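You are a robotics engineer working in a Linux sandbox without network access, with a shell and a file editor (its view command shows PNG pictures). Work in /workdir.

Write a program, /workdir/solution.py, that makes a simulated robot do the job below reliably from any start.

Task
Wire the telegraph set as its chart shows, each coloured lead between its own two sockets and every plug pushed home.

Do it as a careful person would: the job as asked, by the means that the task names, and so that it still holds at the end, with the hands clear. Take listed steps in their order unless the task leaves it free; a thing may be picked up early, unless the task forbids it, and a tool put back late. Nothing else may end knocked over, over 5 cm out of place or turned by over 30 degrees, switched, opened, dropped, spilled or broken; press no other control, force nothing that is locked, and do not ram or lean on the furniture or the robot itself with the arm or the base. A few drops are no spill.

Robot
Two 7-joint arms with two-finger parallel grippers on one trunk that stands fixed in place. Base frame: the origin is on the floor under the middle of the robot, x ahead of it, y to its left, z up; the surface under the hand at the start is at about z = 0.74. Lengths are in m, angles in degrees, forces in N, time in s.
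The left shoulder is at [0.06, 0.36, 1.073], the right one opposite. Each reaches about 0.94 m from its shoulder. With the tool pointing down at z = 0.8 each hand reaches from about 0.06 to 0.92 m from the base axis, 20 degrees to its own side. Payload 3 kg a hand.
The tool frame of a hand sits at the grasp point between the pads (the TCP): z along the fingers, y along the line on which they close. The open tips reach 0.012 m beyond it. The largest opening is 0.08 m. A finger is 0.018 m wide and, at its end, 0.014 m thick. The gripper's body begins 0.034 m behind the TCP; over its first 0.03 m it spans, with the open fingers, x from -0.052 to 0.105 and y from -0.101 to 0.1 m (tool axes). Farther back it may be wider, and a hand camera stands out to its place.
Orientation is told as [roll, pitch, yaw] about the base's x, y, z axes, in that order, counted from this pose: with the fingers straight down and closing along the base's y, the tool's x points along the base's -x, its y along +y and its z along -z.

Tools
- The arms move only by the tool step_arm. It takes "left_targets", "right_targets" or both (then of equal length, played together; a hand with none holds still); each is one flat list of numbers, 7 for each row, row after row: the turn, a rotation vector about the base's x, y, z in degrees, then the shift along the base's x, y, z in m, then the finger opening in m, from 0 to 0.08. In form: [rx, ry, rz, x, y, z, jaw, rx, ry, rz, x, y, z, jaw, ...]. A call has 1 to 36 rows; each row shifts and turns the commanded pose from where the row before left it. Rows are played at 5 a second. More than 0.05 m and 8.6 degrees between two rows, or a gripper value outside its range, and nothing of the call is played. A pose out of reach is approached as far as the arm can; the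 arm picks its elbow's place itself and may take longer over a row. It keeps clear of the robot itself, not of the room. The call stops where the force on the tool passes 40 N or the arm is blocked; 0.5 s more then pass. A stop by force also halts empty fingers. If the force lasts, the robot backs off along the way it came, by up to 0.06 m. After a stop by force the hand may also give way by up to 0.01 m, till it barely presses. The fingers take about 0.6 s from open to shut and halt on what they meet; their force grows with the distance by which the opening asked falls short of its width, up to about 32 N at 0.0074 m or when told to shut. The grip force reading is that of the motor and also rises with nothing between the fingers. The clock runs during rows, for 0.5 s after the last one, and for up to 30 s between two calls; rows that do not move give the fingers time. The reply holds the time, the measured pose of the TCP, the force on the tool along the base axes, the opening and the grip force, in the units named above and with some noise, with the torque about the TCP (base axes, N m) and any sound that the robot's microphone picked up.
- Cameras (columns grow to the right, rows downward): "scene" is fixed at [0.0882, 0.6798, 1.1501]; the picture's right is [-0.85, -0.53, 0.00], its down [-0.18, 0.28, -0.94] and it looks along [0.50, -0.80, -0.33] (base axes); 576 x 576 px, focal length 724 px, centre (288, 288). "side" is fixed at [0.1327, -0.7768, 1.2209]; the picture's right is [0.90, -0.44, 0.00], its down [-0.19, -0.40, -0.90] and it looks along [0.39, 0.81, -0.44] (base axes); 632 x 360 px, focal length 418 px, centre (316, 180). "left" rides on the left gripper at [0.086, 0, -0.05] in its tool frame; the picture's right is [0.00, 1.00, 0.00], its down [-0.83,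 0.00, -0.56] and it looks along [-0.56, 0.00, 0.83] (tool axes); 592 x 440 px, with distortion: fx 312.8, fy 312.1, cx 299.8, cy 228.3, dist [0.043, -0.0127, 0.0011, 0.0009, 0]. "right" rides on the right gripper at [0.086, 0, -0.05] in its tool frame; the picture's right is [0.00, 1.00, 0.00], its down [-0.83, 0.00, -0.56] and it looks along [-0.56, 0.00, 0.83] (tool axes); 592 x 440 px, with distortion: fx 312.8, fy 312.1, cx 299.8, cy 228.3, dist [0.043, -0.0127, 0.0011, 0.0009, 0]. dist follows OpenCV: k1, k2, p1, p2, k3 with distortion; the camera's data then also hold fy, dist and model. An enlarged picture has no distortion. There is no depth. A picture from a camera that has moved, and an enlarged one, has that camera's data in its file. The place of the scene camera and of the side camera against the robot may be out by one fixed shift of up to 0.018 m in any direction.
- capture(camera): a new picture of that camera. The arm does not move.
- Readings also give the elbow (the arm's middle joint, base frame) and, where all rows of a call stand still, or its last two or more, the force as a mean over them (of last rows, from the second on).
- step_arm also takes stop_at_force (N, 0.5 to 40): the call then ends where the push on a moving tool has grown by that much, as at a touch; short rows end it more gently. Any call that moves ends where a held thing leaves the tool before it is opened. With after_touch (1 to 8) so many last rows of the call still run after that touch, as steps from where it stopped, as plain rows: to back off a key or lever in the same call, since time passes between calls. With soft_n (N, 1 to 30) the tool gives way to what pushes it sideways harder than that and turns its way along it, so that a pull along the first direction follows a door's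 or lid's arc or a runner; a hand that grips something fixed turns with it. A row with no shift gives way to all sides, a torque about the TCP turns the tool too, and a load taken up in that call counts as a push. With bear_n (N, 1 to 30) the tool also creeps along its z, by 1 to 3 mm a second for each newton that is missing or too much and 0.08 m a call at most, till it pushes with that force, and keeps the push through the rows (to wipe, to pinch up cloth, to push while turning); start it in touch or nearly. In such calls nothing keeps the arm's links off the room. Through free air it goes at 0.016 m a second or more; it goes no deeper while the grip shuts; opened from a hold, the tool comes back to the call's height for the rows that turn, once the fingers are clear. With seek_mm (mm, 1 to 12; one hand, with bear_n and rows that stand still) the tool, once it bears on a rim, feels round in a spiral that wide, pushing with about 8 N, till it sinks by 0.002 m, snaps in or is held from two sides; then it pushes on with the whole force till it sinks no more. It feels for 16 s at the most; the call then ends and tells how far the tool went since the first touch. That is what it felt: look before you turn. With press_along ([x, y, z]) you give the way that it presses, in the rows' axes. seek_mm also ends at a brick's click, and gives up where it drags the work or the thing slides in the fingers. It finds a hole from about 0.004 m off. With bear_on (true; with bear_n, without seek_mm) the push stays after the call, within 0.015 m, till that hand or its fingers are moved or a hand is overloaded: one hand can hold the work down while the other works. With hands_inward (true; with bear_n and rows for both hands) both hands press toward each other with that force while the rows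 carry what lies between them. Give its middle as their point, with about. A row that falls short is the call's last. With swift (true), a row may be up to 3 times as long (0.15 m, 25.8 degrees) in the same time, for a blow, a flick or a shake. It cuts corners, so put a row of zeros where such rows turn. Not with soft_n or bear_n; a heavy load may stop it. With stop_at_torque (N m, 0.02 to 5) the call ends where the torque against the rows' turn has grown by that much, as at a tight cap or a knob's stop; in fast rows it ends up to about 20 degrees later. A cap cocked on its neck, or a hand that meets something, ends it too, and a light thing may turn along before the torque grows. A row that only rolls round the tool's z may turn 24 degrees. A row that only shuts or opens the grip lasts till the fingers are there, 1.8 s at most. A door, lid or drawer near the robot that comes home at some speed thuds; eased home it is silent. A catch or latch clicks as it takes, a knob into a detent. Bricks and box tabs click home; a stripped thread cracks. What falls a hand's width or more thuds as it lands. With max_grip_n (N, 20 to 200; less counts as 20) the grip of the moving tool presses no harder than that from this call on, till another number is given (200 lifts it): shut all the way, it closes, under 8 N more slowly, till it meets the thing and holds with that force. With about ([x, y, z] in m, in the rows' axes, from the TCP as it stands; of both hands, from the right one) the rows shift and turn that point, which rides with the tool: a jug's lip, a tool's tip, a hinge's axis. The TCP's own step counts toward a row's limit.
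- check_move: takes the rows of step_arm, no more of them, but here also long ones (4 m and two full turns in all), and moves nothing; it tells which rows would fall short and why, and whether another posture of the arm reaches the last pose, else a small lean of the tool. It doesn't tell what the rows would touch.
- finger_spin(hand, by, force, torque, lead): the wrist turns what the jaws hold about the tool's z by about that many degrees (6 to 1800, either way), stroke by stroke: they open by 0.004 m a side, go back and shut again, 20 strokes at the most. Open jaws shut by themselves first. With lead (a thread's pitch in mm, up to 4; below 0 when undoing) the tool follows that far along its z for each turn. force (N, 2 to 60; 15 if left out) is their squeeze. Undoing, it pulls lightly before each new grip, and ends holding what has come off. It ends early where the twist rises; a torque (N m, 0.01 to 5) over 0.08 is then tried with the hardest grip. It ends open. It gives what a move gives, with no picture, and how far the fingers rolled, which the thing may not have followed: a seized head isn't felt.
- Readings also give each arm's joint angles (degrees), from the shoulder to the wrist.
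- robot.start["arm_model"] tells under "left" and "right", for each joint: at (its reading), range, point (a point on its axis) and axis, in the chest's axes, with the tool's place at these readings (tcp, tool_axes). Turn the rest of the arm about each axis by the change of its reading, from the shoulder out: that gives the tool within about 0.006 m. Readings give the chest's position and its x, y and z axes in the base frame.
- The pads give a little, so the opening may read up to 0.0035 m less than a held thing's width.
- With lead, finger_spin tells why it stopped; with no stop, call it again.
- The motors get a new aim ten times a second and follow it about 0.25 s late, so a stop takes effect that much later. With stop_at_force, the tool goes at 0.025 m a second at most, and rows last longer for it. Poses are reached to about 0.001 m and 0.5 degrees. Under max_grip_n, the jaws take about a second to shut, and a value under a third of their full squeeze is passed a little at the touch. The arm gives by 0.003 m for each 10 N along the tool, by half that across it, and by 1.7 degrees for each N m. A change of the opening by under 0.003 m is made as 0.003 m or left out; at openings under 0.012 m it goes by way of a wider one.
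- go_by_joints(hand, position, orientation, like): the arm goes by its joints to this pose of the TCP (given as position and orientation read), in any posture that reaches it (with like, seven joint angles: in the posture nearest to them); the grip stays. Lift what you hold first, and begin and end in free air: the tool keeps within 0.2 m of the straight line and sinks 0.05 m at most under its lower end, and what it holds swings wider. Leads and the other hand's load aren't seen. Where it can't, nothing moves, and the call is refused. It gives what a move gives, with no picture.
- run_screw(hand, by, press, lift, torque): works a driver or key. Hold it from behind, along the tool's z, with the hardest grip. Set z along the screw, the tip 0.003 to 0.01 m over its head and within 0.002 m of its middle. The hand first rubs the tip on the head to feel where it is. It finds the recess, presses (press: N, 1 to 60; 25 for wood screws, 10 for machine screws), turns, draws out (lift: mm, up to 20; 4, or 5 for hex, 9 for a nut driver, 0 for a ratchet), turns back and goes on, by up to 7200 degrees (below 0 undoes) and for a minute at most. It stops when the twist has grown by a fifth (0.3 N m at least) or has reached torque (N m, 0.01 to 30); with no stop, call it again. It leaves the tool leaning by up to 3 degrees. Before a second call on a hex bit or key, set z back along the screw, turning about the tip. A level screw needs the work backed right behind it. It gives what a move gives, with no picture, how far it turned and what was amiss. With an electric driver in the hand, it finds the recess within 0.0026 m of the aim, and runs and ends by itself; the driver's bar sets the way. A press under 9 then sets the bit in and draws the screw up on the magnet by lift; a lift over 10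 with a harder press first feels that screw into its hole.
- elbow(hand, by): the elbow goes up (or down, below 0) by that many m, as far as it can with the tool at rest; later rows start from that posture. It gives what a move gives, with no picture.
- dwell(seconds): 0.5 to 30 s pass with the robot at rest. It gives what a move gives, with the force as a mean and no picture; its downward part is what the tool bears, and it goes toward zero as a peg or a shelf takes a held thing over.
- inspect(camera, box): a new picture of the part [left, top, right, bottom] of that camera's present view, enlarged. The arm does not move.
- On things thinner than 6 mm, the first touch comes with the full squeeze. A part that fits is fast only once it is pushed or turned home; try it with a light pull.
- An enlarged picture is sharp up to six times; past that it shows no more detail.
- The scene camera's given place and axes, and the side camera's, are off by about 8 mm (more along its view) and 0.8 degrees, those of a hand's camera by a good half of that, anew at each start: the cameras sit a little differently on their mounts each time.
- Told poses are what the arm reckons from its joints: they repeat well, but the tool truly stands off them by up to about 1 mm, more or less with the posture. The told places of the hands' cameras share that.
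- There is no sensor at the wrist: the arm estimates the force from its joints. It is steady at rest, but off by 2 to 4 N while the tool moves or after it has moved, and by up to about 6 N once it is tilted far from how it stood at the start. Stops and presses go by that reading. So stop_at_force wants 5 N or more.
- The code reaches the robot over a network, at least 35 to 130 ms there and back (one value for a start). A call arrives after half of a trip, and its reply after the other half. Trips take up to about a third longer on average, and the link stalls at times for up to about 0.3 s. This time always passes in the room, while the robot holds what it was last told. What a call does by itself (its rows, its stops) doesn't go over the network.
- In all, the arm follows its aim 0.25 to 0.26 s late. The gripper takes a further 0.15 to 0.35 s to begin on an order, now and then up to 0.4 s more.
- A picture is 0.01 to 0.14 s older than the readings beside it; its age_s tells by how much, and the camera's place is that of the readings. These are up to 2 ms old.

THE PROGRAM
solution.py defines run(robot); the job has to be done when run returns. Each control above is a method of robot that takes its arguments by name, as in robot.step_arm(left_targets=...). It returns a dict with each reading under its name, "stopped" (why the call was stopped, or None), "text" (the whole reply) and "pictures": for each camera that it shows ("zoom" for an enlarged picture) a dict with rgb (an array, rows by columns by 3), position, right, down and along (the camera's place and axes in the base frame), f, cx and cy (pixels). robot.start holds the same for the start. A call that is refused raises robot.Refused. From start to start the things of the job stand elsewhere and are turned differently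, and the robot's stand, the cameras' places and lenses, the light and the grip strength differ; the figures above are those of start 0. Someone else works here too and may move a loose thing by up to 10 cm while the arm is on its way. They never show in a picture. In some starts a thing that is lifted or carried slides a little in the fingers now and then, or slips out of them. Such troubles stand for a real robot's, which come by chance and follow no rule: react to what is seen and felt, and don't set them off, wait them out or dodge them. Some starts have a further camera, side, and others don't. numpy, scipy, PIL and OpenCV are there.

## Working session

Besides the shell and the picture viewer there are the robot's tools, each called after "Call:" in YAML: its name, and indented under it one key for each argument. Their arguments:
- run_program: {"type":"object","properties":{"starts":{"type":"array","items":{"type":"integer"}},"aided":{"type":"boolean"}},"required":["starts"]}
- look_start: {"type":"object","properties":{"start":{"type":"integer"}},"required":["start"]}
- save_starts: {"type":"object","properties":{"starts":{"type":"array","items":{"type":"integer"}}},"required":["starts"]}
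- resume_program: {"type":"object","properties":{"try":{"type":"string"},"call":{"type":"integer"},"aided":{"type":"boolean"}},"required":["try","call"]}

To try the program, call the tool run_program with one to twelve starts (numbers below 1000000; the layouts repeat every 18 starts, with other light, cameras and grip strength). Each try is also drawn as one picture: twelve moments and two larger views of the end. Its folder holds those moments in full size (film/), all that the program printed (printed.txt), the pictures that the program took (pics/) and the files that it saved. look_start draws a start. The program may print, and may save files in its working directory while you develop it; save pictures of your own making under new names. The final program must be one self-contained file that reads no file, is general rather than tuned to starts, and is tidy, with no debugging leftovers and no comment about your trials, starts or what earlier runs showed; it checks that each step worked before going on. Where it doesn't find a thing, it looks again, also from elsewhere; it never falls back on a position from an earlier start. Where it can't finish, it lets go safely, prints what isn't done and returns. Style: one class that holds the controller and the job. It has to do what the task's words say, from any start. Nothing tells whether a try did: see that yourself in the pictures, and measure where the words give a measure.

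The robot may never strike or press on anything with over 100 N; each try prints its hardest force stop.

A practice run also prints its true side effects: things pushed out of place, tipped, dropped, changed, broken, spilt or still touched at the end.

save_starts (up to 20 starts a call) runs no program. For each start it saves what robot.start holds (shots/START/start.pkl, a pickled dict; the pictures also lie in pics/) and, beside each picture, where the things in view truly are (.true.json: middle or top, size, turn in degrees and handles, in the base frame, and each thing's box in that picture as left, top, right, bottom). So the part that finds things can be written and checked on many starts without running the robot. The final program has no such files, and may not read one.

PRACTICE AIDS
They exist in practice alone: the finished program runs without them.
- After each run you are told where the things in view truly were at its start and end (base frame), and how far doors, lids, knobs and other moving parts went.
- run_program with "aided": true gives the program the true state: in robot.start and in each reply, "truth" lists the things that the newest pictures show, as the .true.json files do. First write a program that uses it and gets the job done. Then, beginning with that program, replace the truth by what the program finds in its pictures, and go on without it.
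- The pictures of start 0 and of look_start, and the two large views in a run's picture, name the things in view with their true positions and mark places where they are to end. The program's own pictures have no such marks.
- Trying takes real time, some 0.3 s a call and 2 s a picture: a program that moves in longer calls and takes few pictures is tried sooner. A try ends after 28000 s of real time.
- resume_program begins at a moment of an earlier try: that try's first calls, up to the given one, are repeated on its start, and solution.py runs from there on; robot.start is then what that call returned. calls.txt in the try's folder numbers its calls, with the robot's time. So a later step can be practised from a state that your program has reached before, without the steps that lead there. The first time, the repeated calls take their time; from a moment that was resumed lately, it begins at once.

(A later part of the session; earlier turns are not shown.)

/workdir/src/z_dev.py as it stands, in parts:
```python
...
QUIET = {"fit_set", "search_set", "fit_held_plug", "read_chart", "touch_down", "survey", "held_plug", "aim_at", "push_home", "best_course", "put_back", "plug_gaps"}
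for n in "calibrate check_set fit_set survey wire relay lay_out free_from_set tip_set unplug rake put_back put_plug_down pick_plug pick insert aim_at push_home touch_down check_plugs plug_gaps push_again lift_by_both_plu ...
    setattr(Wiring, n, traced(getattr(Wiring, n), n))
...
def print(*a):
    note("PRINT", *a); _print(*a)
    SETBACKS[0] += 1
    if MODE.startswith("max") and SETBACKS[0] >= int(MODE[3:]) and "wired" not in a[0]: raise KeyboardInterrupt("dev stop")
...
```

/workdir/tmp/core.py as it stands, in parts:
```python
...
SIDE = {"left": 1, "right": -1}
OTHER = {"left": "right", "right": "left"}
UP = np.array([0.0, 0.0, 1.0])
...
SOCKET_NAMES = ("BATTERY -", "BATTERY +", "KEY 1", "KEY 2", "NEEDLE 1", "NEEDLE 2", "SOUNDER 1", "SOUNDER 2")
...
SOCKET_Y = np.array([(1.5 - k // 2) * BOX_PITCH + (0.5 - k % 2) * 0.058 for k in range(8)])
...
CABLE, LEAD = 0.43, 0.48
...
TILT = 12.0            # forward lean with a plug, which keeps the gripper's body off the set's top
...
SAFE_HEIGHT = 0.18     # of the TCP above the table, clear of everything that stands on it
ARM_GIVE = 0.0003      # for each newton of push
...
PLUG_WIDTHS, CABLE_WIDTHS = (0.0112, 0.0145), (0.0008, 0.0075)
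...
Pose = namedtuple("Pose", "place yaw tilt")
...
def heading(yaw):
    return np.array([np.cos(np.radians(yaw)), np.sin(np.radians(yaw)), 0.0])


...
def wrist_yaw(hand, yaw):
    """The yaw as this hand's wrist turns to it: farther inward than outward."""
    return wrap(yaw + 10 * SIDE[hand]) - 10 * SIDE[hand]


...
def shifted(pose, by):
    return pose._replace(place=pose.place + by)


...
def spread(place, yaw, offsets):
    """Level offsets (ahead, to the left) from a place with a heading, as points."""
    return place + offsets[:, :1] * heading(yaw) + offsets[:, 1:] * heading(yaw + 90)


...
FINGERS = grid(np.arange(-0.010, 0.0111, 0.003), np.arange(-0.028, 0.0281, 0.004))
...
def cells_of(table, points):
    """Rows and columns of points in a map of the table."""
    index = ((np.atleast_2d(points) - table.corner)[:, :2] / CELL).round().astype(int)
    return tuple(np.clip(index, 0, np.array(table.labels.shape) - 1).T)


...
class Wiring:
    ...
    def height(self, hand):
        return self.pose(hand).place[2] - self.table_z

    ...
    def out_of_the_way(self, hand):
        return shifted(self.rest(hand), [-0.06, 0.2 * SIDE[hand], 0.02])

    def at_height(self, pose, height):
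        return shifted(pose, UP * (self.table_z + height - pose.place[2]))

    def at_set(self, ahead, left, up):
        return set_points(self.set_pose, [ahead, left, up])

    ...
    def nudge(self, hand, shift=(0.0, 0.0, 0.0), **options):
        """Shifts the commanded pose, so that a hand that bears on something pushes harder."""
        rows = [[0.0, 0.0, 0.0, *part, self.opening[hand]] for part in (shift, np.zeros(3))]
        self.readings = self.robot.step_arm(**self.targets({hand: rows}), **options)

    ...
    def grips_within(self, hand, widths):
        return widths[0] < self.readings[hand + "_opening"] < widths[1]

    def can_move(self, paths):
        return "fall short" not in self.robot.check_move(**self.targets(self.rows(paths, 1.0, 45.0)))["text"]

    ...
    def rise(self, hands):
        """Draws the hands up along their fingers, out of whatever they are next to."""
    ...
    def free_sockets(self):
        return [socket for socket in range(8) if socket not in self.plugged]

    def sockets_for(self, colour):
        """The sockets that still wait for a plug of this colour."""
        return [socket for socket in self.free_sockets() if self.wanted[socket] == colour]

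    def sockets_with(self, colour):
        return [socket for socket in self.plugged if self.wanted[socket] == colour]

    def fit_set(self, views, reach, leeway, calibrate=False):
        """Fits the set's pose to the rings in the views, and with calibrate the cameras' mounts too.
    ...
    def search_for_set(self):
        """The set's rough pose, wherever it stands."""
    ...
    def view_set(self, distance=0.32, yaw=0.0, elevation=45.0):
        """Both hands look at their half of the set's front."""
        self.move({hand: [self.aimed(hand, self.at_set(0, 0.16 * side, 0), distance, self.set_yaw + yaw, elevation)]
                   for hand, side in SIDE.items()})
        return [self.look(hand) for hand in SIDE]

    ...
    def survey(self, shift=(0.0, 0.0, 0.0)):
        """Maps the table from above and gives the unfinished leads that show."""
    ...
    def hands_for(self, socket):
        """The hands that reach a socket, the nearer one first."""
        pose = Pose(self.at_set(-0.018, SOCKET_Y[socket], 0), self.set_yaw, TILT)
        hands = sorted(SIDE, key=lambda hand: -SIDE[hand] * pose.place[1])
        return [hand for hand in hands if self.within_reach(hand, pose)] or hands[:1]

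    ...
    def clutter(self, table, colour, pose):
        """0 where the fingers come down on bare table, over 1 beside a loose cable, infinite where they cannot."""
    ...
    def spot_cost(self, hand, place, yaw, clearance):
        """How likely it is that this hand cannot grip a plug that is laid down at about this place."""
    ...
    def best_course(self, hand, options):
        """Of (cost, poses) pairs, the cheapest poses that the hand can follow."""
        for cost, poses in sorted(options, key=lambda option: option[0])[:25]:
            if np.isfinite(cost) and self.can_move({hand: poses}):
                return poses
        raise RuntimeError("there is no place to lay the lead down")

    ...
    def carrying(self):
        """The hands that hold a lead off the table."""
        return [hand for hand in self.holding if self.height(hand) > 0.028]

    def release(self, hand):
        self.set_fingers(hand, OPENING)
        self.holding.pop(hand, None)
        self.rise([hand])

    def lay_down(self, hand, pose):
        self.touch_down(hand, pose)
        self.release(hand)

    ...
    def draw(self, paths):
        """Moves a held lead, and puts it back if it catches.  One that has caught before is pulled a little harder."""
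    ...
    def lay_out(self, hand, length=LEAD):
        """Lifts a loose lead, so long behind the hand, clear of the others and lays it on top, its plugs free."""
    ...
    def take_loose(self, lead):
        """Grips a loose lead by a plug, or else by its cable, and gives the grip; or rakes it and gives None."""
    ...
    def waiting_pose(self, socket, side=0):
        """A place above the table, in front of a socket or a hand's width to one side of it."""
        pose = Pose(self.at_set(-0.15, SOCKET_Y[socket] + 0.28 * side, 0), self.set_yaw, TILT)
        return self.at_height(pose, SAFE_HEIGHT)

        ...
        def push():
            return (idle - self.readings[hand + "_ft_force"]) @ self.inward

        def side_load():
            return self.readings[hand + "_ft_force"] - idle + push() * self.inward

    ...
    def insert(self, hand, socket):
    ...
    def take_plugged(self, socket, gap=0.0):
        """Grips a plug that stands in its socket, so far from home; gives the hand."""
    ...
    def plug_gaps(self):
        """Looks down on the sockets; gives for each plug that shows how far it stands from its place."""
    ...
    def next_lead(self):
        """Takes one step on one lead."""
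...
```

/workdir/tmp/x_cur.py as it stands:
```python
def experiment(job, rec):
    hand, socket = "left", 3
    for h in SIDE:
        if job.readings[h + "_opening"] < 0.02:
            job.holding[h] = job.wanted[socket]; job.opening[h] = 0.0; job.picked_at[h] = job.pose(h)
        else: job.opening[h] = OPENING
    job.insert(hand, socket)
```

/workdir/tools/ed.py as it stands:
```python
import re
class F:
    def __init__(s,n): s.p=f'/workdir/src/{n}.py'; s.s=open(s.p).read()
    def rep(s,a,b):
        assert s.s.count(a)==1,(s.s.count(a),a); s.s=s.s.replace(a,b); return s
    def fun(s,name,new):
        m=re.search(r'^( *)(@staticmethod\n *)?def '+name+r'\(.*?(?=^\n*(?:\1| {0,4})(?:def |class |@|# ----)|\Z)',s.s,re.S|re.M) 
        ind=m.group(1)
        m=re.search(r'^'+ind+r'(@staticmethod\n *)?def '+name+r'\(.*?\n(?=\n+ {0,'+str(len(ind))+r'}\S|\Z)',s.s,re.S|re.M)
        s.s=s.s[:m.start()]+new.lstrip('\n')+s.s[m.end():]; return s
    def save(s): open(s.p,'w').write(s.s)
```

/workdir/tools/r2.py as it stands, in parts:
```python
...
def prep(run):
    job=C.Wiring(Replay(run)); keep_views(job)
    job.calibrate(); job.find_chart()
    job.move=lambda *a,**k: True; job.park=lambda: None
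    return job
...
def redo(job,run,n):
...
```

```bash
cd /workdir && cat > tmp/e3.py <<'E'
import sys; sys.path.insert(0,'/workdir/tools')
from ed import F
f=F('c_class')
f.rep('''        self.pushed_again = Counter()   # socket: how often its plug has been pushed once more
''','''        self.tight = set()              # sockets whose plug does not come out again
''')
f.rep('''        self.pushed_again[socket] += 1
''','')
f.fun('check_set','''
    def check_set(self):
        """Measures the set's pose anew, searching for it if need be, and notes sockets that do have their plug."""
        for reach, leeway in ((0.008, [0.005, 0.005, 0.002, 1.0, 0.3]), (0.022, [0.015, 0.015, 0.001, 1.5, 0.1])):
            set_pose, rings = self.fit_set(self.view_set(), reach, leeway)
            hidden = set(self.free_sockets()).difference(*rings)
            if len(hidden) < 0.4 * len(self.free_sockets()):
                self.set_pose = set_pose
                break
            found = self.search_for_set()
            if np.linalg.norm(found[:3] - self.set_pose[:3]) > 0.012 or abs(found[3] - self.set_yaw) > 2.5:
                self.set_pose = found
        if hidden:
            self.plugged |= hidden.intersection(self.plug_gaps())
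''')
f.rep('''    def grips(self, colour, place, yaws, hands, tilts):
        """Possible grips at a place; yaws gives each yaw its cost."""
        failures = sum(np.linalg.norm((place - failed)[:2]) < 0.012 for failed in self.failed_grips)
''','''    def failures_at(self, place):
        return sum(np.linalg.norm((place - failed)[:2]) < 0.012 for failed in self.failed_grips)

    def grips(self, colour, place, yaws, hands, tilts):
        """Possible grips at a place; yaws gives each yaw its cost."""
        failures = self.failures_at(place)
''')
f.fun('put_plug_down','''
    def put_plug_down(self, hand, ahead=0.0):
        """Lays down a half-wired lead's free plug, so far ahead of the hand, where it can be gripped again."""
        colour, start = self.holding[hand], self.pose(hand)
        taker = self.hands_for(self.sockets_for(colour)[0])[0]
        anchor, = self.sockets_with(colour)
        centre = self.at_set(-0.08, SOCKET_Y[anchor], 0)
        self.picked_at[hand] = self.waiting_pose(anchor)
        clearance = self.clearance(colour)
        options = []
        for radius, way, slant in product((0.22, 0.26, 0.3, 0.33), range(0, 360, 10), range(-60, 61, 30)):
            pose = Pose(centre + (radius - ahead) * heading(way), wrist_yaw(hand, way + slant), TILT)
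            cost = (self.spot_cost(hand, pose.place, pose.yaw, clearance)
                    + self.spot_cost(taker, pose.place + ahead * heading(pose.yaw), pose.yaw, clearance))
            cost += np.linalg.norm(pose.place - start.place) + abs(pose.yaw - start.yaw) / 400 + abs(slant) / 100
            options.append((cost, [self.at_height(pose, height) for height in (SAFE_HEIGHT - 0.02, 0.06)]))
        self.move({OTHER[hand]: [self.out_of_the_way(OTHER[hand])]})
        course = self.best_course(hand, options)
        self.draw({hand: [self.at_height(start, max(self.height(hand), 0.1)), *course]})
        self.lay_down(hand, course[-1])
''')
f.rep('''            if nearest < 0.043 or not np.isfinite(self.clutter(self.table, colour, start)):
                continue
            if self.table.plug_room[cells_of(self.table, spread(start.place, start.yaw, FINGERS))].min() < 0.005:
                continue
''','''            room = self.table.plug_room[cells_of(self.table, spread(start.place, start.yaw, FINGERS))].min()
            blocked = self.failures_at(start.place) or np.isinf(self.clutter(self.table, colour, start))
            if nearest < 0.043 or room < 0.005 or blocked:
                continue
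''')
f.rep('''                    self.move({hand: [shifted(self.pose(hand), 0.008 * self.inward + 0.03 * UP)]})
                self.rise([hand])
''','''                    self.move({hand: [shifted(self.pose(hand), 0.008 * self.inward + 0.03 * UP)]})
                else:
                    self.failed_grips.append(start.place)
                self.rise([hand])
''')
f.fun('relay','''
    def relay(self, lead):
        """Takes a lead's loose end out from among the other leads and lays it down anew."""
        grip = self.take_loose(lead)
        if not grip:
            return
        ahead = min(LEAD / 2, *(np.linalg.norm(end.path[0] - grip.pose.place) for end in lead.ends))
        if lead.half_wired:
            self.put_plug_down(grip.hand, ahead)
        else:
            self.lay_out(grip.hand, LEAD - ahead)
''')
f.rep('''    def push_home(self, hand, place, front):''','''    def inch(self, hand, distance, idle):
        """Shifts a plug in its socket, giving way to side loads that would jam it; idle is the reading without load."""
        load = self.readings[hand + "_ft_force"] - idle
        self.nudge(hand, distance * self.inward + 0.5 * ARM_GIVE * (load - load @ self.inward * self.inward))

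    def push_home(self, hand, place, front):''')
f.rep('''        def side_load():
            return self.readings[hand + "_ft_force"] - idle + push() * self.inward

''','')
f.rep('''            self.nudge(hand, 0.0015 * self.inward + 0.5 * ARM_GIVE * side_load())
''','''            self.inch(hand, 0.0015, idle)
''')
f.fun('unplug','''
    def unplug(self, socket):
        """Starts a half-wired lead afresh: draws its plug out again and lays the lead out."""
        self.tight.add(socket)
        hand = self.take_plugged(socket)
        idle = np.array(self.readings[hand + "_ft_force"])
        for _ in range(11):
            self.inch(hand, -0.0015, idle)
        if (self.readings[hand + "_ft_force"] - idle) @ self.inward > 9 or not self.grips_within(hand, PLUG_WIDTHS):
            self.release(hand)
            raise RuntimeError(f"the plug does not come out of {SOCKET_NAMES[socket]}")
        self.tight.remove(socket)
        self.plugged.remove(socket)
        self.holding[hand], self.picked_at[hand] = self.wanted[socket], self.waiting_pose(socket)
        out = shifted(self.pose(hand), -0.015 * self.inward)
        self.move({hand: [out, shifted(out, 0.05 * UP - 0.02 * self.inward)]}, guard=15)
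        self.lay_out(hand)
''')
f.rep('''        if lead.half_wired:
            return self.unplug(lead)
''','''        for socket in set(self.sockets_with(lead.colour)) - self.tight:
            return self.unplug(socket)
''')
f.rep('''            self.check_set()
            self.next_lead()
''','''            self.check_set()
        if self.free_sockets():
            self.next_lead()
''')
f.fun('stow','''
    def hoist(self, hand):
        """Lifts a lead just before the table's edge, on which an end that hangs over it would catch."""
        place = self.pose(hand).place
        back = Pose(np.array([self.edge + 0.025, place[1], place[2]]), 0.0, TILT)
        paths = {hand: [back, self.at_height(back, LEAD + 0.04)]}
        self.move({OTHER[hand]: [self.out_of_the_way(OTHER[hand])]})
        if self.can_move(paths):
            self.move(paths, guard=15)

    def stow(self):
        """After a setback, lays down what the hands hold so that it can be taken again."""
        lost = [hand for hand in self.holding if self.readings[hand + "_opening"] < CABLE_WIDTHS[0]]
        for hand in lost:
            self.release(hand)
        if not self.carrying():
            return
        self.rise(self.carrying())
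        if len(self.holding) == 1:
            (hand, colour), = self.holding.items()
            if self.sockets_with(colour):
                return self.put_plug_down(hand)
            if lost:
                self.hoist(hand)
            self.lay_out(hand)
''')
f.save()
f=F('b_table')
f.rep('''    return sorted(plugs, key=lambda plug: -plug.match)
''','''    plugs.sort(key=lambda plug: -plug.match)
    return [plug for plug in plugs if np.linalg.norm(plug.place - plugs[0].place) < LEAD + 0.02]
''').save()
F('a_head').rep('MOST_STEPS = 40','MOST_STEPS = 32').save()
E
python3 tmp/e3.py && sed -i 's/free_from_set tip_set unplug/free_from_set tip_set unplug hoist/' src/z_dev.py
cat > tmp/x_lost.py <<'E'
def experiment(job, rec):
    job.survey.__wrapped__
    move, park = job.move, job.park
    job.table = pickle.loads(zlib_.decompress(b64.b64decode(TABLE)))
    for h in SIDE:
        job.holding[h] = 1; job.opening[h] = 0.0; job.picked_at[h] = job.pose(h)
    job.stow(); job.survey()
E
cat > tmp/mk_lost.py <<'E'
import sys,pickle,zlib,base64; sys.path.insert(0,'/workdir/tools')
import r2, numpy as np
job=r2.prep('035_start104'); r2.redo(job,'035_start104',382)
t=job.table; del t.scores, t.light
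for k in ('room','set_room','plug_room','loop_room'): setattr(t,k,np.minimum(getattr(t,k),0.1).round(3).astype(np.float16))
s=base64.b64encode(zlib.compress(pickle.dumps(t),9)).decode(); print(len(s))
open('/workdir/tmp/x_cur.py','w').write('import zlib as zlib_, base64 as b64\nTABLE="'+s+'"\n'+open('/workdir/tmp/x_lost.py').read())
E
python3 tmp/mk_lost.py && python3 tools/build.py full 035_start104:402 tmp/x_cur.py
```

```text
130948
state [ 0.5851  0.0553  0.7739 -4.918   0.0489] {0, 4, 5, 7}
```

Call:
resume_program:
  try: "035_start104"
  call: 402
  aided: true

```text
start 104: the program ran to its end; ended at 684 s after 27 calls; force stops 0; side effects: none; picture: runs/036_start104/film.png
truly, at the start (base frame, m): red lead middle [0.516, 0.203, 0.743]; red plug middle [0.525, 0.436, 0.747], turned -14.0 degrees; red plug middle [0.499, -0.03, 0.747], turned 172.0 degrees; yellow lead middle [0.489, 0.146, 0.744]; yellow plug middle [0.547, 0.376, 0.747], turned -4.0 degrees; yellow plug middle [0.432, -0.083, 0.747], turned 169.0 degrees; blue lead middle [0.484, -0.024, 0.744]; blue plug middle [0.472, 0.215, 0.747], turned 0.0 degrees; blue plug middle [0.491, -0.262, 0.747], turned -179.0 degrees; green lead middle [0.362, 0.162, 0.743]; green plug middle [0.359, 0.4, 0.747], turned 0.0 degrees; green plug middle [0.362, -0.076, 0.747], turned -180.0 degrees; telegraph set middle [0.647, 0.05, 0.813], turned -95.0 degrees; lens tube middle [0.605, 0.565, 0.8], turned -90.0 degrees; swivel mirror middle [0.494, 0.565, 0.784], turned -75.0 degrees; black eyepiece middle [0.55, 0.565, 0.77], turned -90.0 degrees
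truly, at the end (base frame, m): red lead middle [0.515, 0.202, 0.743]; red plug middle [0.526, 0.437, 0.747], turned -14.0 degrees; red plug middle [0.497, -0.032, 0.747], turned 167.0 degrees; yellow lead middle [0.445, 0.146, 0.75]; yellow plug middle [0.434, 0.379, 0.747], turned 29.0 degrees; yellow plug middle [0.434, -0.092, 0.749], turned -160.0 degrees; blue lead middle [0.44, -0.097, 0.754]; blue plug middle [0.565, -0.037, 0.774], turned -95.0 degrees; blue plug middle [0.554, -0.167, 0.774], turned -96.0 degrees; green lead middle [0.472, 0.164, 0.753]; green plug middle [0.592, 0.279, 0.774], turned -95.0 degrees; green plug middle [0.57, 0.02, 0.774], turned -95.0 degrees; thumb nut middle [0.555, -0.514, 0.82], turned -90.0 degrees; new wheel middle [0.53, -0.385, 0.772], turned -90.0 degrees; knurled nut middle [0.405, 0.52, 0.747], turned -90.0 degrees; swivel mirror middle [0.494, 0.565, 0.784], turned -75.0 degrees
steps:
```

```bash
cd /workdir && ls && wc -l src/*.py && cat tools/build.py
```

```text
__pycache__
pics
runs
shots
solution.py
src
start0
tmp
tools
  278 src/a_head.py
  152 src/b_table.py
 1018 src/c_class.py
   94 src/z_dev.py
 1542 total
# build.py MODE [run:call [experiment.py]]
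import sys, os, pickle, base64, zlib, py_compile
sys.path.insert(0,'/workdir/tools')
mode=sys.argv[1]
src="".join(open(f"/workdir/src/{n}.py").read() for n in ("a_head","b_table","c_class"))
if mode!="final":
    state=""
    if len(sys.argv)>2 and sys.argv[2]!='-':
        run,n=sys.argv[2].split(':'); n=int(n)
        if os.path.exists(f'/workdir/runs/{run}/snaps.pkl'):
            sn=pickle.load(open(f'/workdir/runs/{run}/snaps.pkl','rb')); s=pickle.loads(sn[max([k for k in sn if 0<k<=n] or [min(k for k in sn if k>0)])])
            if not [k for k in sn if 0<k<=n]:
                s['uppermost']=None; s['failed_grips']=[]; s['plugged']=set(); s['catches'].clear(); s['rearranged'].clear()
            import r2, types
            j=types.SimpleNamespace(plugged=set(),set_pose=s['set_pose']); r2.state_at(j,run,n); s['set_pose']=j.set_pose; s['plugged']|=j.plugged
        else:
            import r2, numpy as np
            job=r2.prep(run); r2.state_at(job,run,n)
            s={k:v for k,v in vars(job).items() if k not in ("robot","table","look","move","views","readings")}
            s["pictures"]={h:{**p,"rgb":np.zeros(p["rgb"].shape,np.uint8)} for h,p in job.pictures.items() if h in ("left","right")}
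        print('state',s['set_pose'],s['plugged'])
        state=base64.b64encode(zlib.compress(pickle.dumps(s))).decode()
    src+=open("/workdir/src/z_dev.py").read().replace("@MODE@",mode).replace("@STATE@",state)
    if len(sys.argv)>3: src+="\n"+open(sys.argv[3]).read()
open("/workdir/solution.py","w").write(src)
py_compile.compile("/workdir/solution.py",doraise=True)
```

```bash
cd /workdir && cat src/a_head.py && cat src/z_dev.py
```

```text
"""Wires the telegraph set as its chart shows.

The robot finds the set and calibrates both hand cameras on its sockets, reads the chart, and then
works lead by lead: it maps the table, lays a lead out anew if it cannot be lifted as it lies, lifts
it by both plugs and pushes them home.  It looks again after every step and goes on from what it
sees.  Lengths are in m, angles in degrees, forces in N.
"""

from collections import Counter, namedtuple
from itertools import combinations, product
from types import SimpleNamespace

import cv2
import numpy as np
from scipy.ndimage import median_filter
from scipy.optimize import least_squares, minimize
from scipy.sparse import coo_matrix
from scipy.sparse.csgraph import dijkstra
from scipy.spatial.transform import Rotation
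from scipy.stats import theilslopes

SIDE = {"left": 1, "right": -1}
OTHER = {"left": "right", "right": "left"}
UP = np.array([0.0, 0.0, 1.0])

# The leads' colours, and their log(R/G), log(B/G) less that of the wooden table.
COLOURS = ("red", "yellow", "green", "blue")
CHROMA = np.array([[1.15, 0.2], [0.1, -1.4], [-1.05, -0.28], [-0.75, 1.13]])
COLOUR_FLOOR = np.array([0.3, 0.25, 0.3, 0.48])
THIN_BOOST = np.array([0.2, 0.0, 0.3, 0.8])     # makes up for the colour that a thin cable loses in a soft picture

# The set.  Its frame lies in the middle of the row of sockets: x into the set, y to the left.
SOCKET_NAMES = ("BATTERY -", "BATTERY +", "KEY 1", "KEY 2", "NEEDLE 1", "NEEDLE 2", "SOUNDER 1", "SOUNDER 2")
BOX_PITCH = 0.130
SOCKET_Y = np.array([(1.5 - k // 2) * BOX_PITCH + (0.5 - k % 2) * 0.058 for k in range(8)])
SOCKET_HEIGHT = 0.034
SET_DEPTH, BOARD_HALF_WIDTH, BOXES_HALF_WIDTH = 0.125, 0.265, 0.252
DIAL = np.array([0.047, -BOX_PITCH / 2, 0.09])      # a point high on the face of the needle's dial

# A lead.
PIN, BARREL, SLEEVE = 0.014, 0.026, 0.010
BARREL_RADIUS = 0.007
CABLE, LEAD = 0.43, 0.48
OVERHANG = 0.055       # of a hanging cable behind the hand that holds its plug
CABLE_TOP = 0.0045     # fingertips this high above the table do not catch a cable that lies on it

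# Distance and height of the hand, in lead lengths, on its way to lay a hanging lead out straight.
LAYING_ARC = np.array([[0.0, 0.97], [0.25, 0.93], [0.46, 0.82], [0.71, 0.61], [0.9, 0.31], [0.98, 0.08]])

# The hand.
TILT = 12.0            # forward lean with a plug, which keeps the gripper's body off the set's top
OPENING = 0.026
GRIP_BEHIND = 0.006    # of the TCP behind the middle of the barrel
TIP_DROP = 0.0136      # of the fingertips below the TCP
SAFE_HEIGHT = 0.18     # of the TCP above the table, clear of everything that stands on it
ARM_GIVE = 0.0003      # for each newton of push
REST_POSTURE = np.array([0.0, -28.0, 0.0, 158.0, 0.0, 50.0, 0.0])
PLUG_WIDTHS, CABLE_WIDTHS = (0.0112, 0.0145), (0.0008, 0.0075)

CELL = 0.001           # of the table maps
MOST_STEPS = 32

Pose = namedtuple("Pose", "place yaw tilt")
Plug = namedtuple("Plug", "place yaw match")
Grip = namedtuple("Grip", "cost hand pose")


# ---------------------------------------------------------------------------------- geometry

def heading(yaw):
    return np.array([np.cos(np.radians(yaw)), np.sin(np.radians(yaw)), 0.0])


def pitched(pitch):
    return np.array([np.cos(np.radians(pitch)), 0.0, np.sin(np.radians(pitch))])


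def yaw_of(vector):
    return np.degrees(np.arctan2(vector[1], vector[0]))


def wrap(angle):
    return (angle + 180.0) % 360.0 - 180.0


def wrist_yaw(hand, yaw):
    """The yaw as this hand's wrist turns to it: farther inward than outward."""
    return wrap(yaw + 10 * SIDE[hand]) - 10 * SIDE[hand]


def turn_of(pose):
    """Turn of a hand, whose frame has x ahead, y to the left and z up while the fingers point down."""
    return Rotation.from_euler("yz", [-pose.tilt, pose.yaw], degrees=True)


def shifted(pose, by):
    return pose._replace(place=pose.place + by)


def grid(*axes):
    return np.array(list(product(*axes)), float)


def spread(place, yaw, offsets):
    """Level offsets (ahead, to the left) from a place with a heading, as points."""
    return place + offsets[:, :1] * heading(yaw) + offsets[:, 1:] * heading(yaw + 90)


def set_points(set_pose, points):
    """Points of the set's frame in the base frame; set_pose is x, y, z, yaw and the slope of the row."""
    return set_pose[:3] + Rotation.from_euler("xz", set_pose[[4, 3]], degrees=True).apply(points)


def socket_places(set_pose):
    return set_points(set_pose, np.outer(SOCKET_Y, [0, 1, 0]))


# What the open fingers cover as seen from above, and the gripper's outline in the hand's frame.
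FINGERS = grid(np.arange(-0.010, 0.0111, 0.003), np.arange(-0.028, 0.0281, 0.004))
CAMERA = grid(np.arange(-0.105, -0.02, 0.01), [-0.022, 0.0, 0.022], [0.1])
BODY = np.vstack([grid([-0.03, 0.0, 0.03], np.linspace(-0.101, 0.101, 15), [0.05]),
                  grid([0.052], [-0.017, 0.017], [0.034]), CAMERA])

# Outlines of the set, and of a plug in a socket at its middle.
SET_CORNERS = np.vstack([grid([-0.002, SET_DEPTH], [-0.268, 0.268], [-SOCKET_HEIGHT, 0.031]),
                         grid([0.03, 0.1], [-0.25, 0.25], [0.115])])
PLUG_CORNERS = grid([0, -BARREL - SLEEVE], [-0.01, 0.01], [-0.01, 0.01])


# ---------------------------------------------------------------------------------- pictures

def camera_axes(picture):
    left, _, right = np.linalg.svd(np.array([picture["right"], picture["down"], picture["along"]], float))
    return left @ right


def remounted(view, mount):
    """The view with a correction of its camera's mount: a shift and a turn in the hand's frame."""
    centre = view.told_centre + view.hand_turn @ mount[:3]
    axes = Rotation.from_rotvec(view.hand_turn @ mount[3:]).apply(view.told_axes)
    return SimpleNamespace(**{**vars(view), "centre": centre, "axes": axes})


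def project(view, points):
    pixels = (points - view.centre) @ (view.lens @ view.axes).T
    return pixels[..., :2] / pixels[..., 2:]


def rectify(view, image, corner, across, down, size):
    """The image of a view on a plane grid with the given corner and steps."""
    homography = view.lens @ view.axes @ np.column_stack([across, down, corner - view.centre])
    return cv2.warpPerspective(image, homography, size, flags=cv2.INTER_LINEAR | cv2.WARP_INVERSE_MAP)


def silhouette(view, points):
    """Mask of the convex body with these corners."""
    mask = np.zeros(view.rgb.shape[:2], np.uint8)
    cv2.fillConvexPoly(mask, cv2.convexHull(project(view, points).round().astype(np.int32)), 1)
    return mask


def disc(diameter):
    return cv2.getStructuringElement(cv2.MORPH_ELLIPSE, (diameter, diameter))


def opened(mask, diameter):
    """The mask without the parts that are thinner than diameter."""
    return cv2.morphologyEx(mask.astype(np.uint8), cv2.MORPH_OPEN, disc(diameter)) > 0


def pieces_of(mask, gap):
    """Numbers the connected pieces of a mask, bridging small gaps."""
    return cv2.connectedComponents(cv2.dilate(mask.astype(np.uint8), disc(gap)))[1]


def chroma_of(rgb):
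    smooth = cv2.GaussianBlur(rgb.astype(np.float32), (0, 0), 0.6) + 4
    return np.log(smooth[..., [0, 2]] / smooth[..., [1]])


def colour_scores(rgb, table_chroma):
    """For each lead colour, how far a pixel's chroma lies on the way from the table's (0) to it (1)."""
    chroma = chroma_of(rgb) - table_chroma
    scale = (CHROMA ** 2).sum(1)
    along, aside = chroma @ CHROMA.T / scale, chroma @ (CHROMA[:, ::-1] * [1, -1]).T / scale
    return (along - 0.7 * np.abs(aside)).astype(np.float32)


def colour_labels(scores):
    """Index of the lead colour that each pixel has, or -1."""
    excess = scores - COLOUR_FLOOR
    return np.where(excess.max(-1) > 0, excess.argmax(-1), -1)


def peak(response):
    """Height and place (column, row) of the maximum; a maximum on the border has no height."""
    _, height, _, (col, row) = cv2.minMaxLoc(response)
    if not (0 < col < response.shape[1] - 1 and 0 < row < response.shape[0] - 1):
        return 0.0, np.array([col, row], float)
    lines = response[row, col - 1:col + 2], response[row - 1:row + 2, col]
    return height, np.array([col, row]) + [0.5 * (a - c) / (a - 2 * b + c - 1e-9) for a, b, c in lines]


# ---------------------------------------------------------------------------------- the set and its chart

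def search_set(view, socket_z):
    """Best match of the four light panels in a view, and the set's pose for it."""
    step = 0.004
    y, z = np.meshgrid(np.arange(-0.272, 0.2721, step), np.arange(0.040, -0.0281, -step))
    across = np.clip((0.055 - np.abs(y % BOX_PITCH - BOX_PITCH / 2)) / step + 0.5, 0, 1) * (np.abs(y) < 2 * BOX_PITCH)
    panels = (across * np.clip((0.023 - np.abs(z - 0.0065)) / step + 0.5, 0, 1)).astype(np.float32)
    light = cv2.GaussianBlur(np.sqrt(view.rgb[..., 1].astype(np.float32)), (0, 0), 1.0)
    best = 0.0, None
    for yaw, x in product(np.arange(-36, 36.1, 2), np.arange(0.42, 0.92, 0.005)):
        left = heading(yaw + 90)
        corner = np.array([x, 0, socket_z + 0.040]) - 0.6 * left
        strip = rectify(view, light, corner, step * left, -step * UP, (301, len(panels)))
        response = cv2.matchTemplate(strip, panels, cv2.TM_CCOEFF_NORMED)[0]
        if response.max() > best[0]:
            middle = corner + (response.argmax() * step + 0.272) * left
            best = response.max(), np.array([middle[0], middle[1], socket_z, yaw, 0.0])
    return best


def find_rings(view, set_pose, sockets, reach):
    """Pixels of the brass rings that show within reach of where these sockets are expected."""
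    step, half = 0.00025, 36
    radius = np.hypot(*np.mgrid[-half:half + 1, -half:half + 1]) * step
    ring = np.where(radius < 0.002, -0.2, np.clip((radius - 0.007) / 0.0005 + 0.5, 0, 1)).astype(np.float32)
    light = view.rgb[..., 1:].astype(np.float32).sum(-1)
    margin = int(reach / step)
    size = 2 * (margin + half) + 1
    across, down = step * heading(set_pose[3] + 90), -step * UP
    found = {}
    for socket in sockets:
        place = socket_places(set_pose)[socket]
        patch = rectify(view, light, place - (margin + half) * (across + down), across, down, (size, size))
        match, (col, row) = peak(cv2.matchTemplate(patch, ring, cv2.TM_CCOEFF_NORMED))
        pixel = project(view, place + (col - margin) * across + (row - margin) * down)
        if match > 0.8 and np.all((pixel > 14) & (pixel < np.array(light.shape[::-1]) - 14)):
            found[socket] = pixel
    return found


def chart_dots(view, table_chroma):
    """Round dots of the leads' colours on light paper, as rows of column, row, radius and colour."""
    labels = colour_labels(colour_scores(view.rgb, table_chroma) - [0.0, 0.08, 0.0, 0.1])
    light = view.rgb.min(-1)
    paper = (labels < 0) & (light > 0.55 * cv2.dilate(light, disc(25))) & (light > 45)
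    around = np.array([heading(angle)[:2] for angle in range(0, 360, 10)])
    dots = []
    for colour in range(len(COLOURS)):
        depth = cv2.distanceTransform((labels == colour).astype(np.uint8), cv2.DIST_L2, cv2.DIST_MASK_PRECISE)
        tops = (depth >= cv2.dilate(depth, disc(15))) & (depth > 2.5)
        for centre in cv2.connectedComponentsWithStats(cv2.dilate(tops.astype(np.uint8), disc(5)))[3][1:]:
            radius = cv2.getRectSubPix(depth, (3, 3), tuple(centre)).max()
            cols, rows = (centre + around * (1.4 * radius + 2)).round().astype(int).T
            inside = (cols >= 0) & (cols < light.shape[1]) & (rows >= 0) & (rows < light.shape[0])
            if inside.all() and paper[rows, cols].mean() > 0.68:
                dots.append([*centre, radius, colour])
    return np.array(dots).reshape(-1, 4)


def read_chart(view, table_chroma):
    """Colour of each socket, from the chart's row of eight dots, or None."""
    dots = chart_dots(view, table_chroma)
    for first, last in combinations(dots[np.argsort(-dots[:, 0])], 2):
        span = last[:2] - first[:2]
        offsets = dots[:, :2] - first[:2]
        along, aside = offsets @ span / (span @ span), offsets @ [span[1], -span[0]] / (span @ span)
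        in_row = (np.abs(aside) < 0.015) & (np.abs(along - 0.5) < 0.51)
        if in_row.sum() != 8:
            continue
        colours = dots[in_row, 3][np.argsort(along[in_row])].astype(int)
        gaps = np.diff(np.sort(along[in_row]))
        if np.array_equal(np.bincount(colours), [2, 2, 2, 2]) and gaps.max() < 2.2 * gaps.min():
            return [int(colour) for colour in colours]
    return None


# ================================================================================== development hooks
import pickle, time, traceback, functools, sys
np.set_printoptions(precision=4, suppress=True, linewidth=200)
MODE = "@MODE@"
TRACE = []
def note(*a):
    TRACE.append(" ".join(str(x) for x in a))
class Recorder:
    def __init__(self, robot):
        self._r = robot; self.Refused = robot.Refused; self.start = robot.start; self.log = [("start", {}, self.pack(robot.start))]; self.t = 0
    @staticmethod
    def pack(reply):
        out = dict(reply)
        if reply.get("pictures"):
            out["pictures"] = {k: {**p, "rgb": cv2.imencode(".png", np.ascontiguousarray(p["rgb"]))[1]} for k, p in reply["pictures"].items()}
        return out
    def __getattr__(self, name):
        def call(**k):
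            reply = getattr(self._r, name)(**k)
            self.log.append((name, k, self.pack(reply))); self.t = reply.get("time", self.t)
            if name == "step_arm":
                hs = [h for h in SIDE if h + "_targets" in k]; opt = {a: b for a, b in k.items() if not a.endswith("targets") and a != "press_along"}
                extra = [l for l in reply["text"].split("\n") if not l.startswith(("time", "left_", "right_", "chest", "left joints", "right joints", "truth", "stopped"))]
                note(f"      #{len(self.log)-1} t{self.t}", opt or "", *[f"{h[0]} {reply[h+'_position']} {reply[h+'_orientation']} F{reply[h+'_ft_force']} o{reply[h+'_opening']}" for h in hs], reply["stopped"] or "", *extra)
            elif name == "check_move":
                if "short" in reply["text"]: note("      check:", reply["text"][:130])
            else: note(f"      #{len(self.log)-1} {name} {k}")
            return reply
        return call
def brief(x):
    if isinstance(x, SimpleNamespace):
        if hasattr(x, "ends"): return f"<{COLOURS[x.colour]} cov{x.covered or ''} {'TRAPPED' if x.trapped else ''} " + " ".join(brief(e) for e in x.ends) + ">"
        if hasattr(x, "plug"): return f"[{x.path[0,:2].round(3)} " + (f"{x.plug.yaw:.0f} m{x.plug.match:.2f}" if x.plug else "noplug") + f" L{len(x.path)*5} " + (f"{x.grip.hand[0]} {x.grip.cost:.2f}" if x.grip else "NOGRIP") + (" loop" if x.in_loop else "") + "]"
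        return "."
    if isinstance(x, (list, tuple)): return "(" + ", ".join(brief(e) for e in x) + ")"
    if isinstance(x, dict): return "{" + " ".join(f"{k}:{brief(v)}" for k, v in x.items()) + "}"
    if isinstance(x, float): return f"{x:.4g}"
    return str(x)
def traced(f, name):
    @functools.wraps(f)
    def g(*a, **k):
        if name not in QUIET: note(">", name, brief(a[1:] if isinstance(a[0], Wiring) else a))
        t = time.process_time()
        try: r = f(*a, **k)
        except Exception as e:
            note("!", name, repr(e)); raise
        if name == "best_course": note("< course", brief(r[1]), brief(r[-1]), "cost", sorted(round(float(o[0]), 2) for o in a[2])[:3], len(a[2]))
        elif r is not None: note("<", name, brief(r), f"{time.process_time()-t:.1f}s")
        if name == "calibrate": note("mount", {h: (m * np.repeat([1e3, 57.3], 3)).round(2) for h, m in a[0].mount.items()}, a[0].table_z, a[0].table_chroma, 'edge', a[0].edge)
        return r
    return g
QUIET = {"fit_set", "search_set", "fit_held_plug", "read_chart", "touch_down", "survey", "held_plug", "aim_at", "push_home", "best_course", "put_back", "plug_gaps"}
for n in "calibrate check_set fit_set survey wire relay lay_out free_from_set tip_set unplug hoist rake put_back put_plug_down pick_plug pick insert aim_at push_home touch_down check_plugs plug_gaps push_again lift_by_both_plugs lift_by_one_plug best_course".split():
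    setattr(Wiring, n, traced(getattr(Wiring, n), n))
for n in "search_set read_chart fit_held_plug".split(): globals()[n] = traced(globals()[n], n)
_print = print
SETBACKS = [0]
def print(*a):
    note("PRINT", *a); _print(*a)
    SETBACKS[0] += 1
    if MODE.startswith("max") and SETBACKS[0] >= int(MODE[3:]) and "wired" not in a[0]: raise KeyboardInterrupt("dev stop")
STATE = "@STATE@"
SNAPS = {}
def state_of(job):
    s = {k: v for k, v in vars(job).items() if k not in ("robot", "table", "views", "readings") and not callable(v)}
    s["picked_at"] = {}
    s["pictures"] = {h: {**p, "rgb": np.zeros(p["rgb"].shape, np.uint8)} for h, p in job.pictures.items() if h in SIDE}
    return s
def run(robot):
    rec = Recorder(robot)
    if STATE:
        import base64, zlib
        job = Wiring.__new__(Wiring); vars(job).update(pickle.loads(zlib.decompress(base64.b64decode(STATE)))); job.robot = rec
        job.readings = robot.start if "left_position" in robot.start else rec.dwell(seconds=0.5)
    else: job = Wiring(rec)
    step = job.step
    def snap_step():
        SNAPS[len(rec.log) - 1] = pickle.dumps(state_of(job)); note("== step at", len(rec.log) - 1)
        if len(SNAPS) > 26: raise KeyboardInterrupt("dev stop")
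        return step()
    job.step = snap_step
    try:
        if "experiment" in globals(): experiment(job, rec)
        elif MODE == "look":
            job.calibrate(); job.find_chart(); job.check_set(); job.survey()
        else: job.run()
    except KeyboardInterrupt: pass
    except BaseException:
        note(traceback.format_exc()); _print(traceback.format_exc()[-700:])
    finally:
        open("trace.txt", "w").write("\n".join(TRACE) + "\n"); pickle.dump(rec.log, open("log.pkl", "wb")); pickle.dump(SNAPS, open("snaps.pkl", "wb"))
        _print("steps:", " ".join(l.split()[1] for l in TRACE if l.startswith("> ") and l.split()[1] in ("wire", "rake", "relay", "tip_set", "unplug", "put_plug_down", "push_again", "pick")))
```

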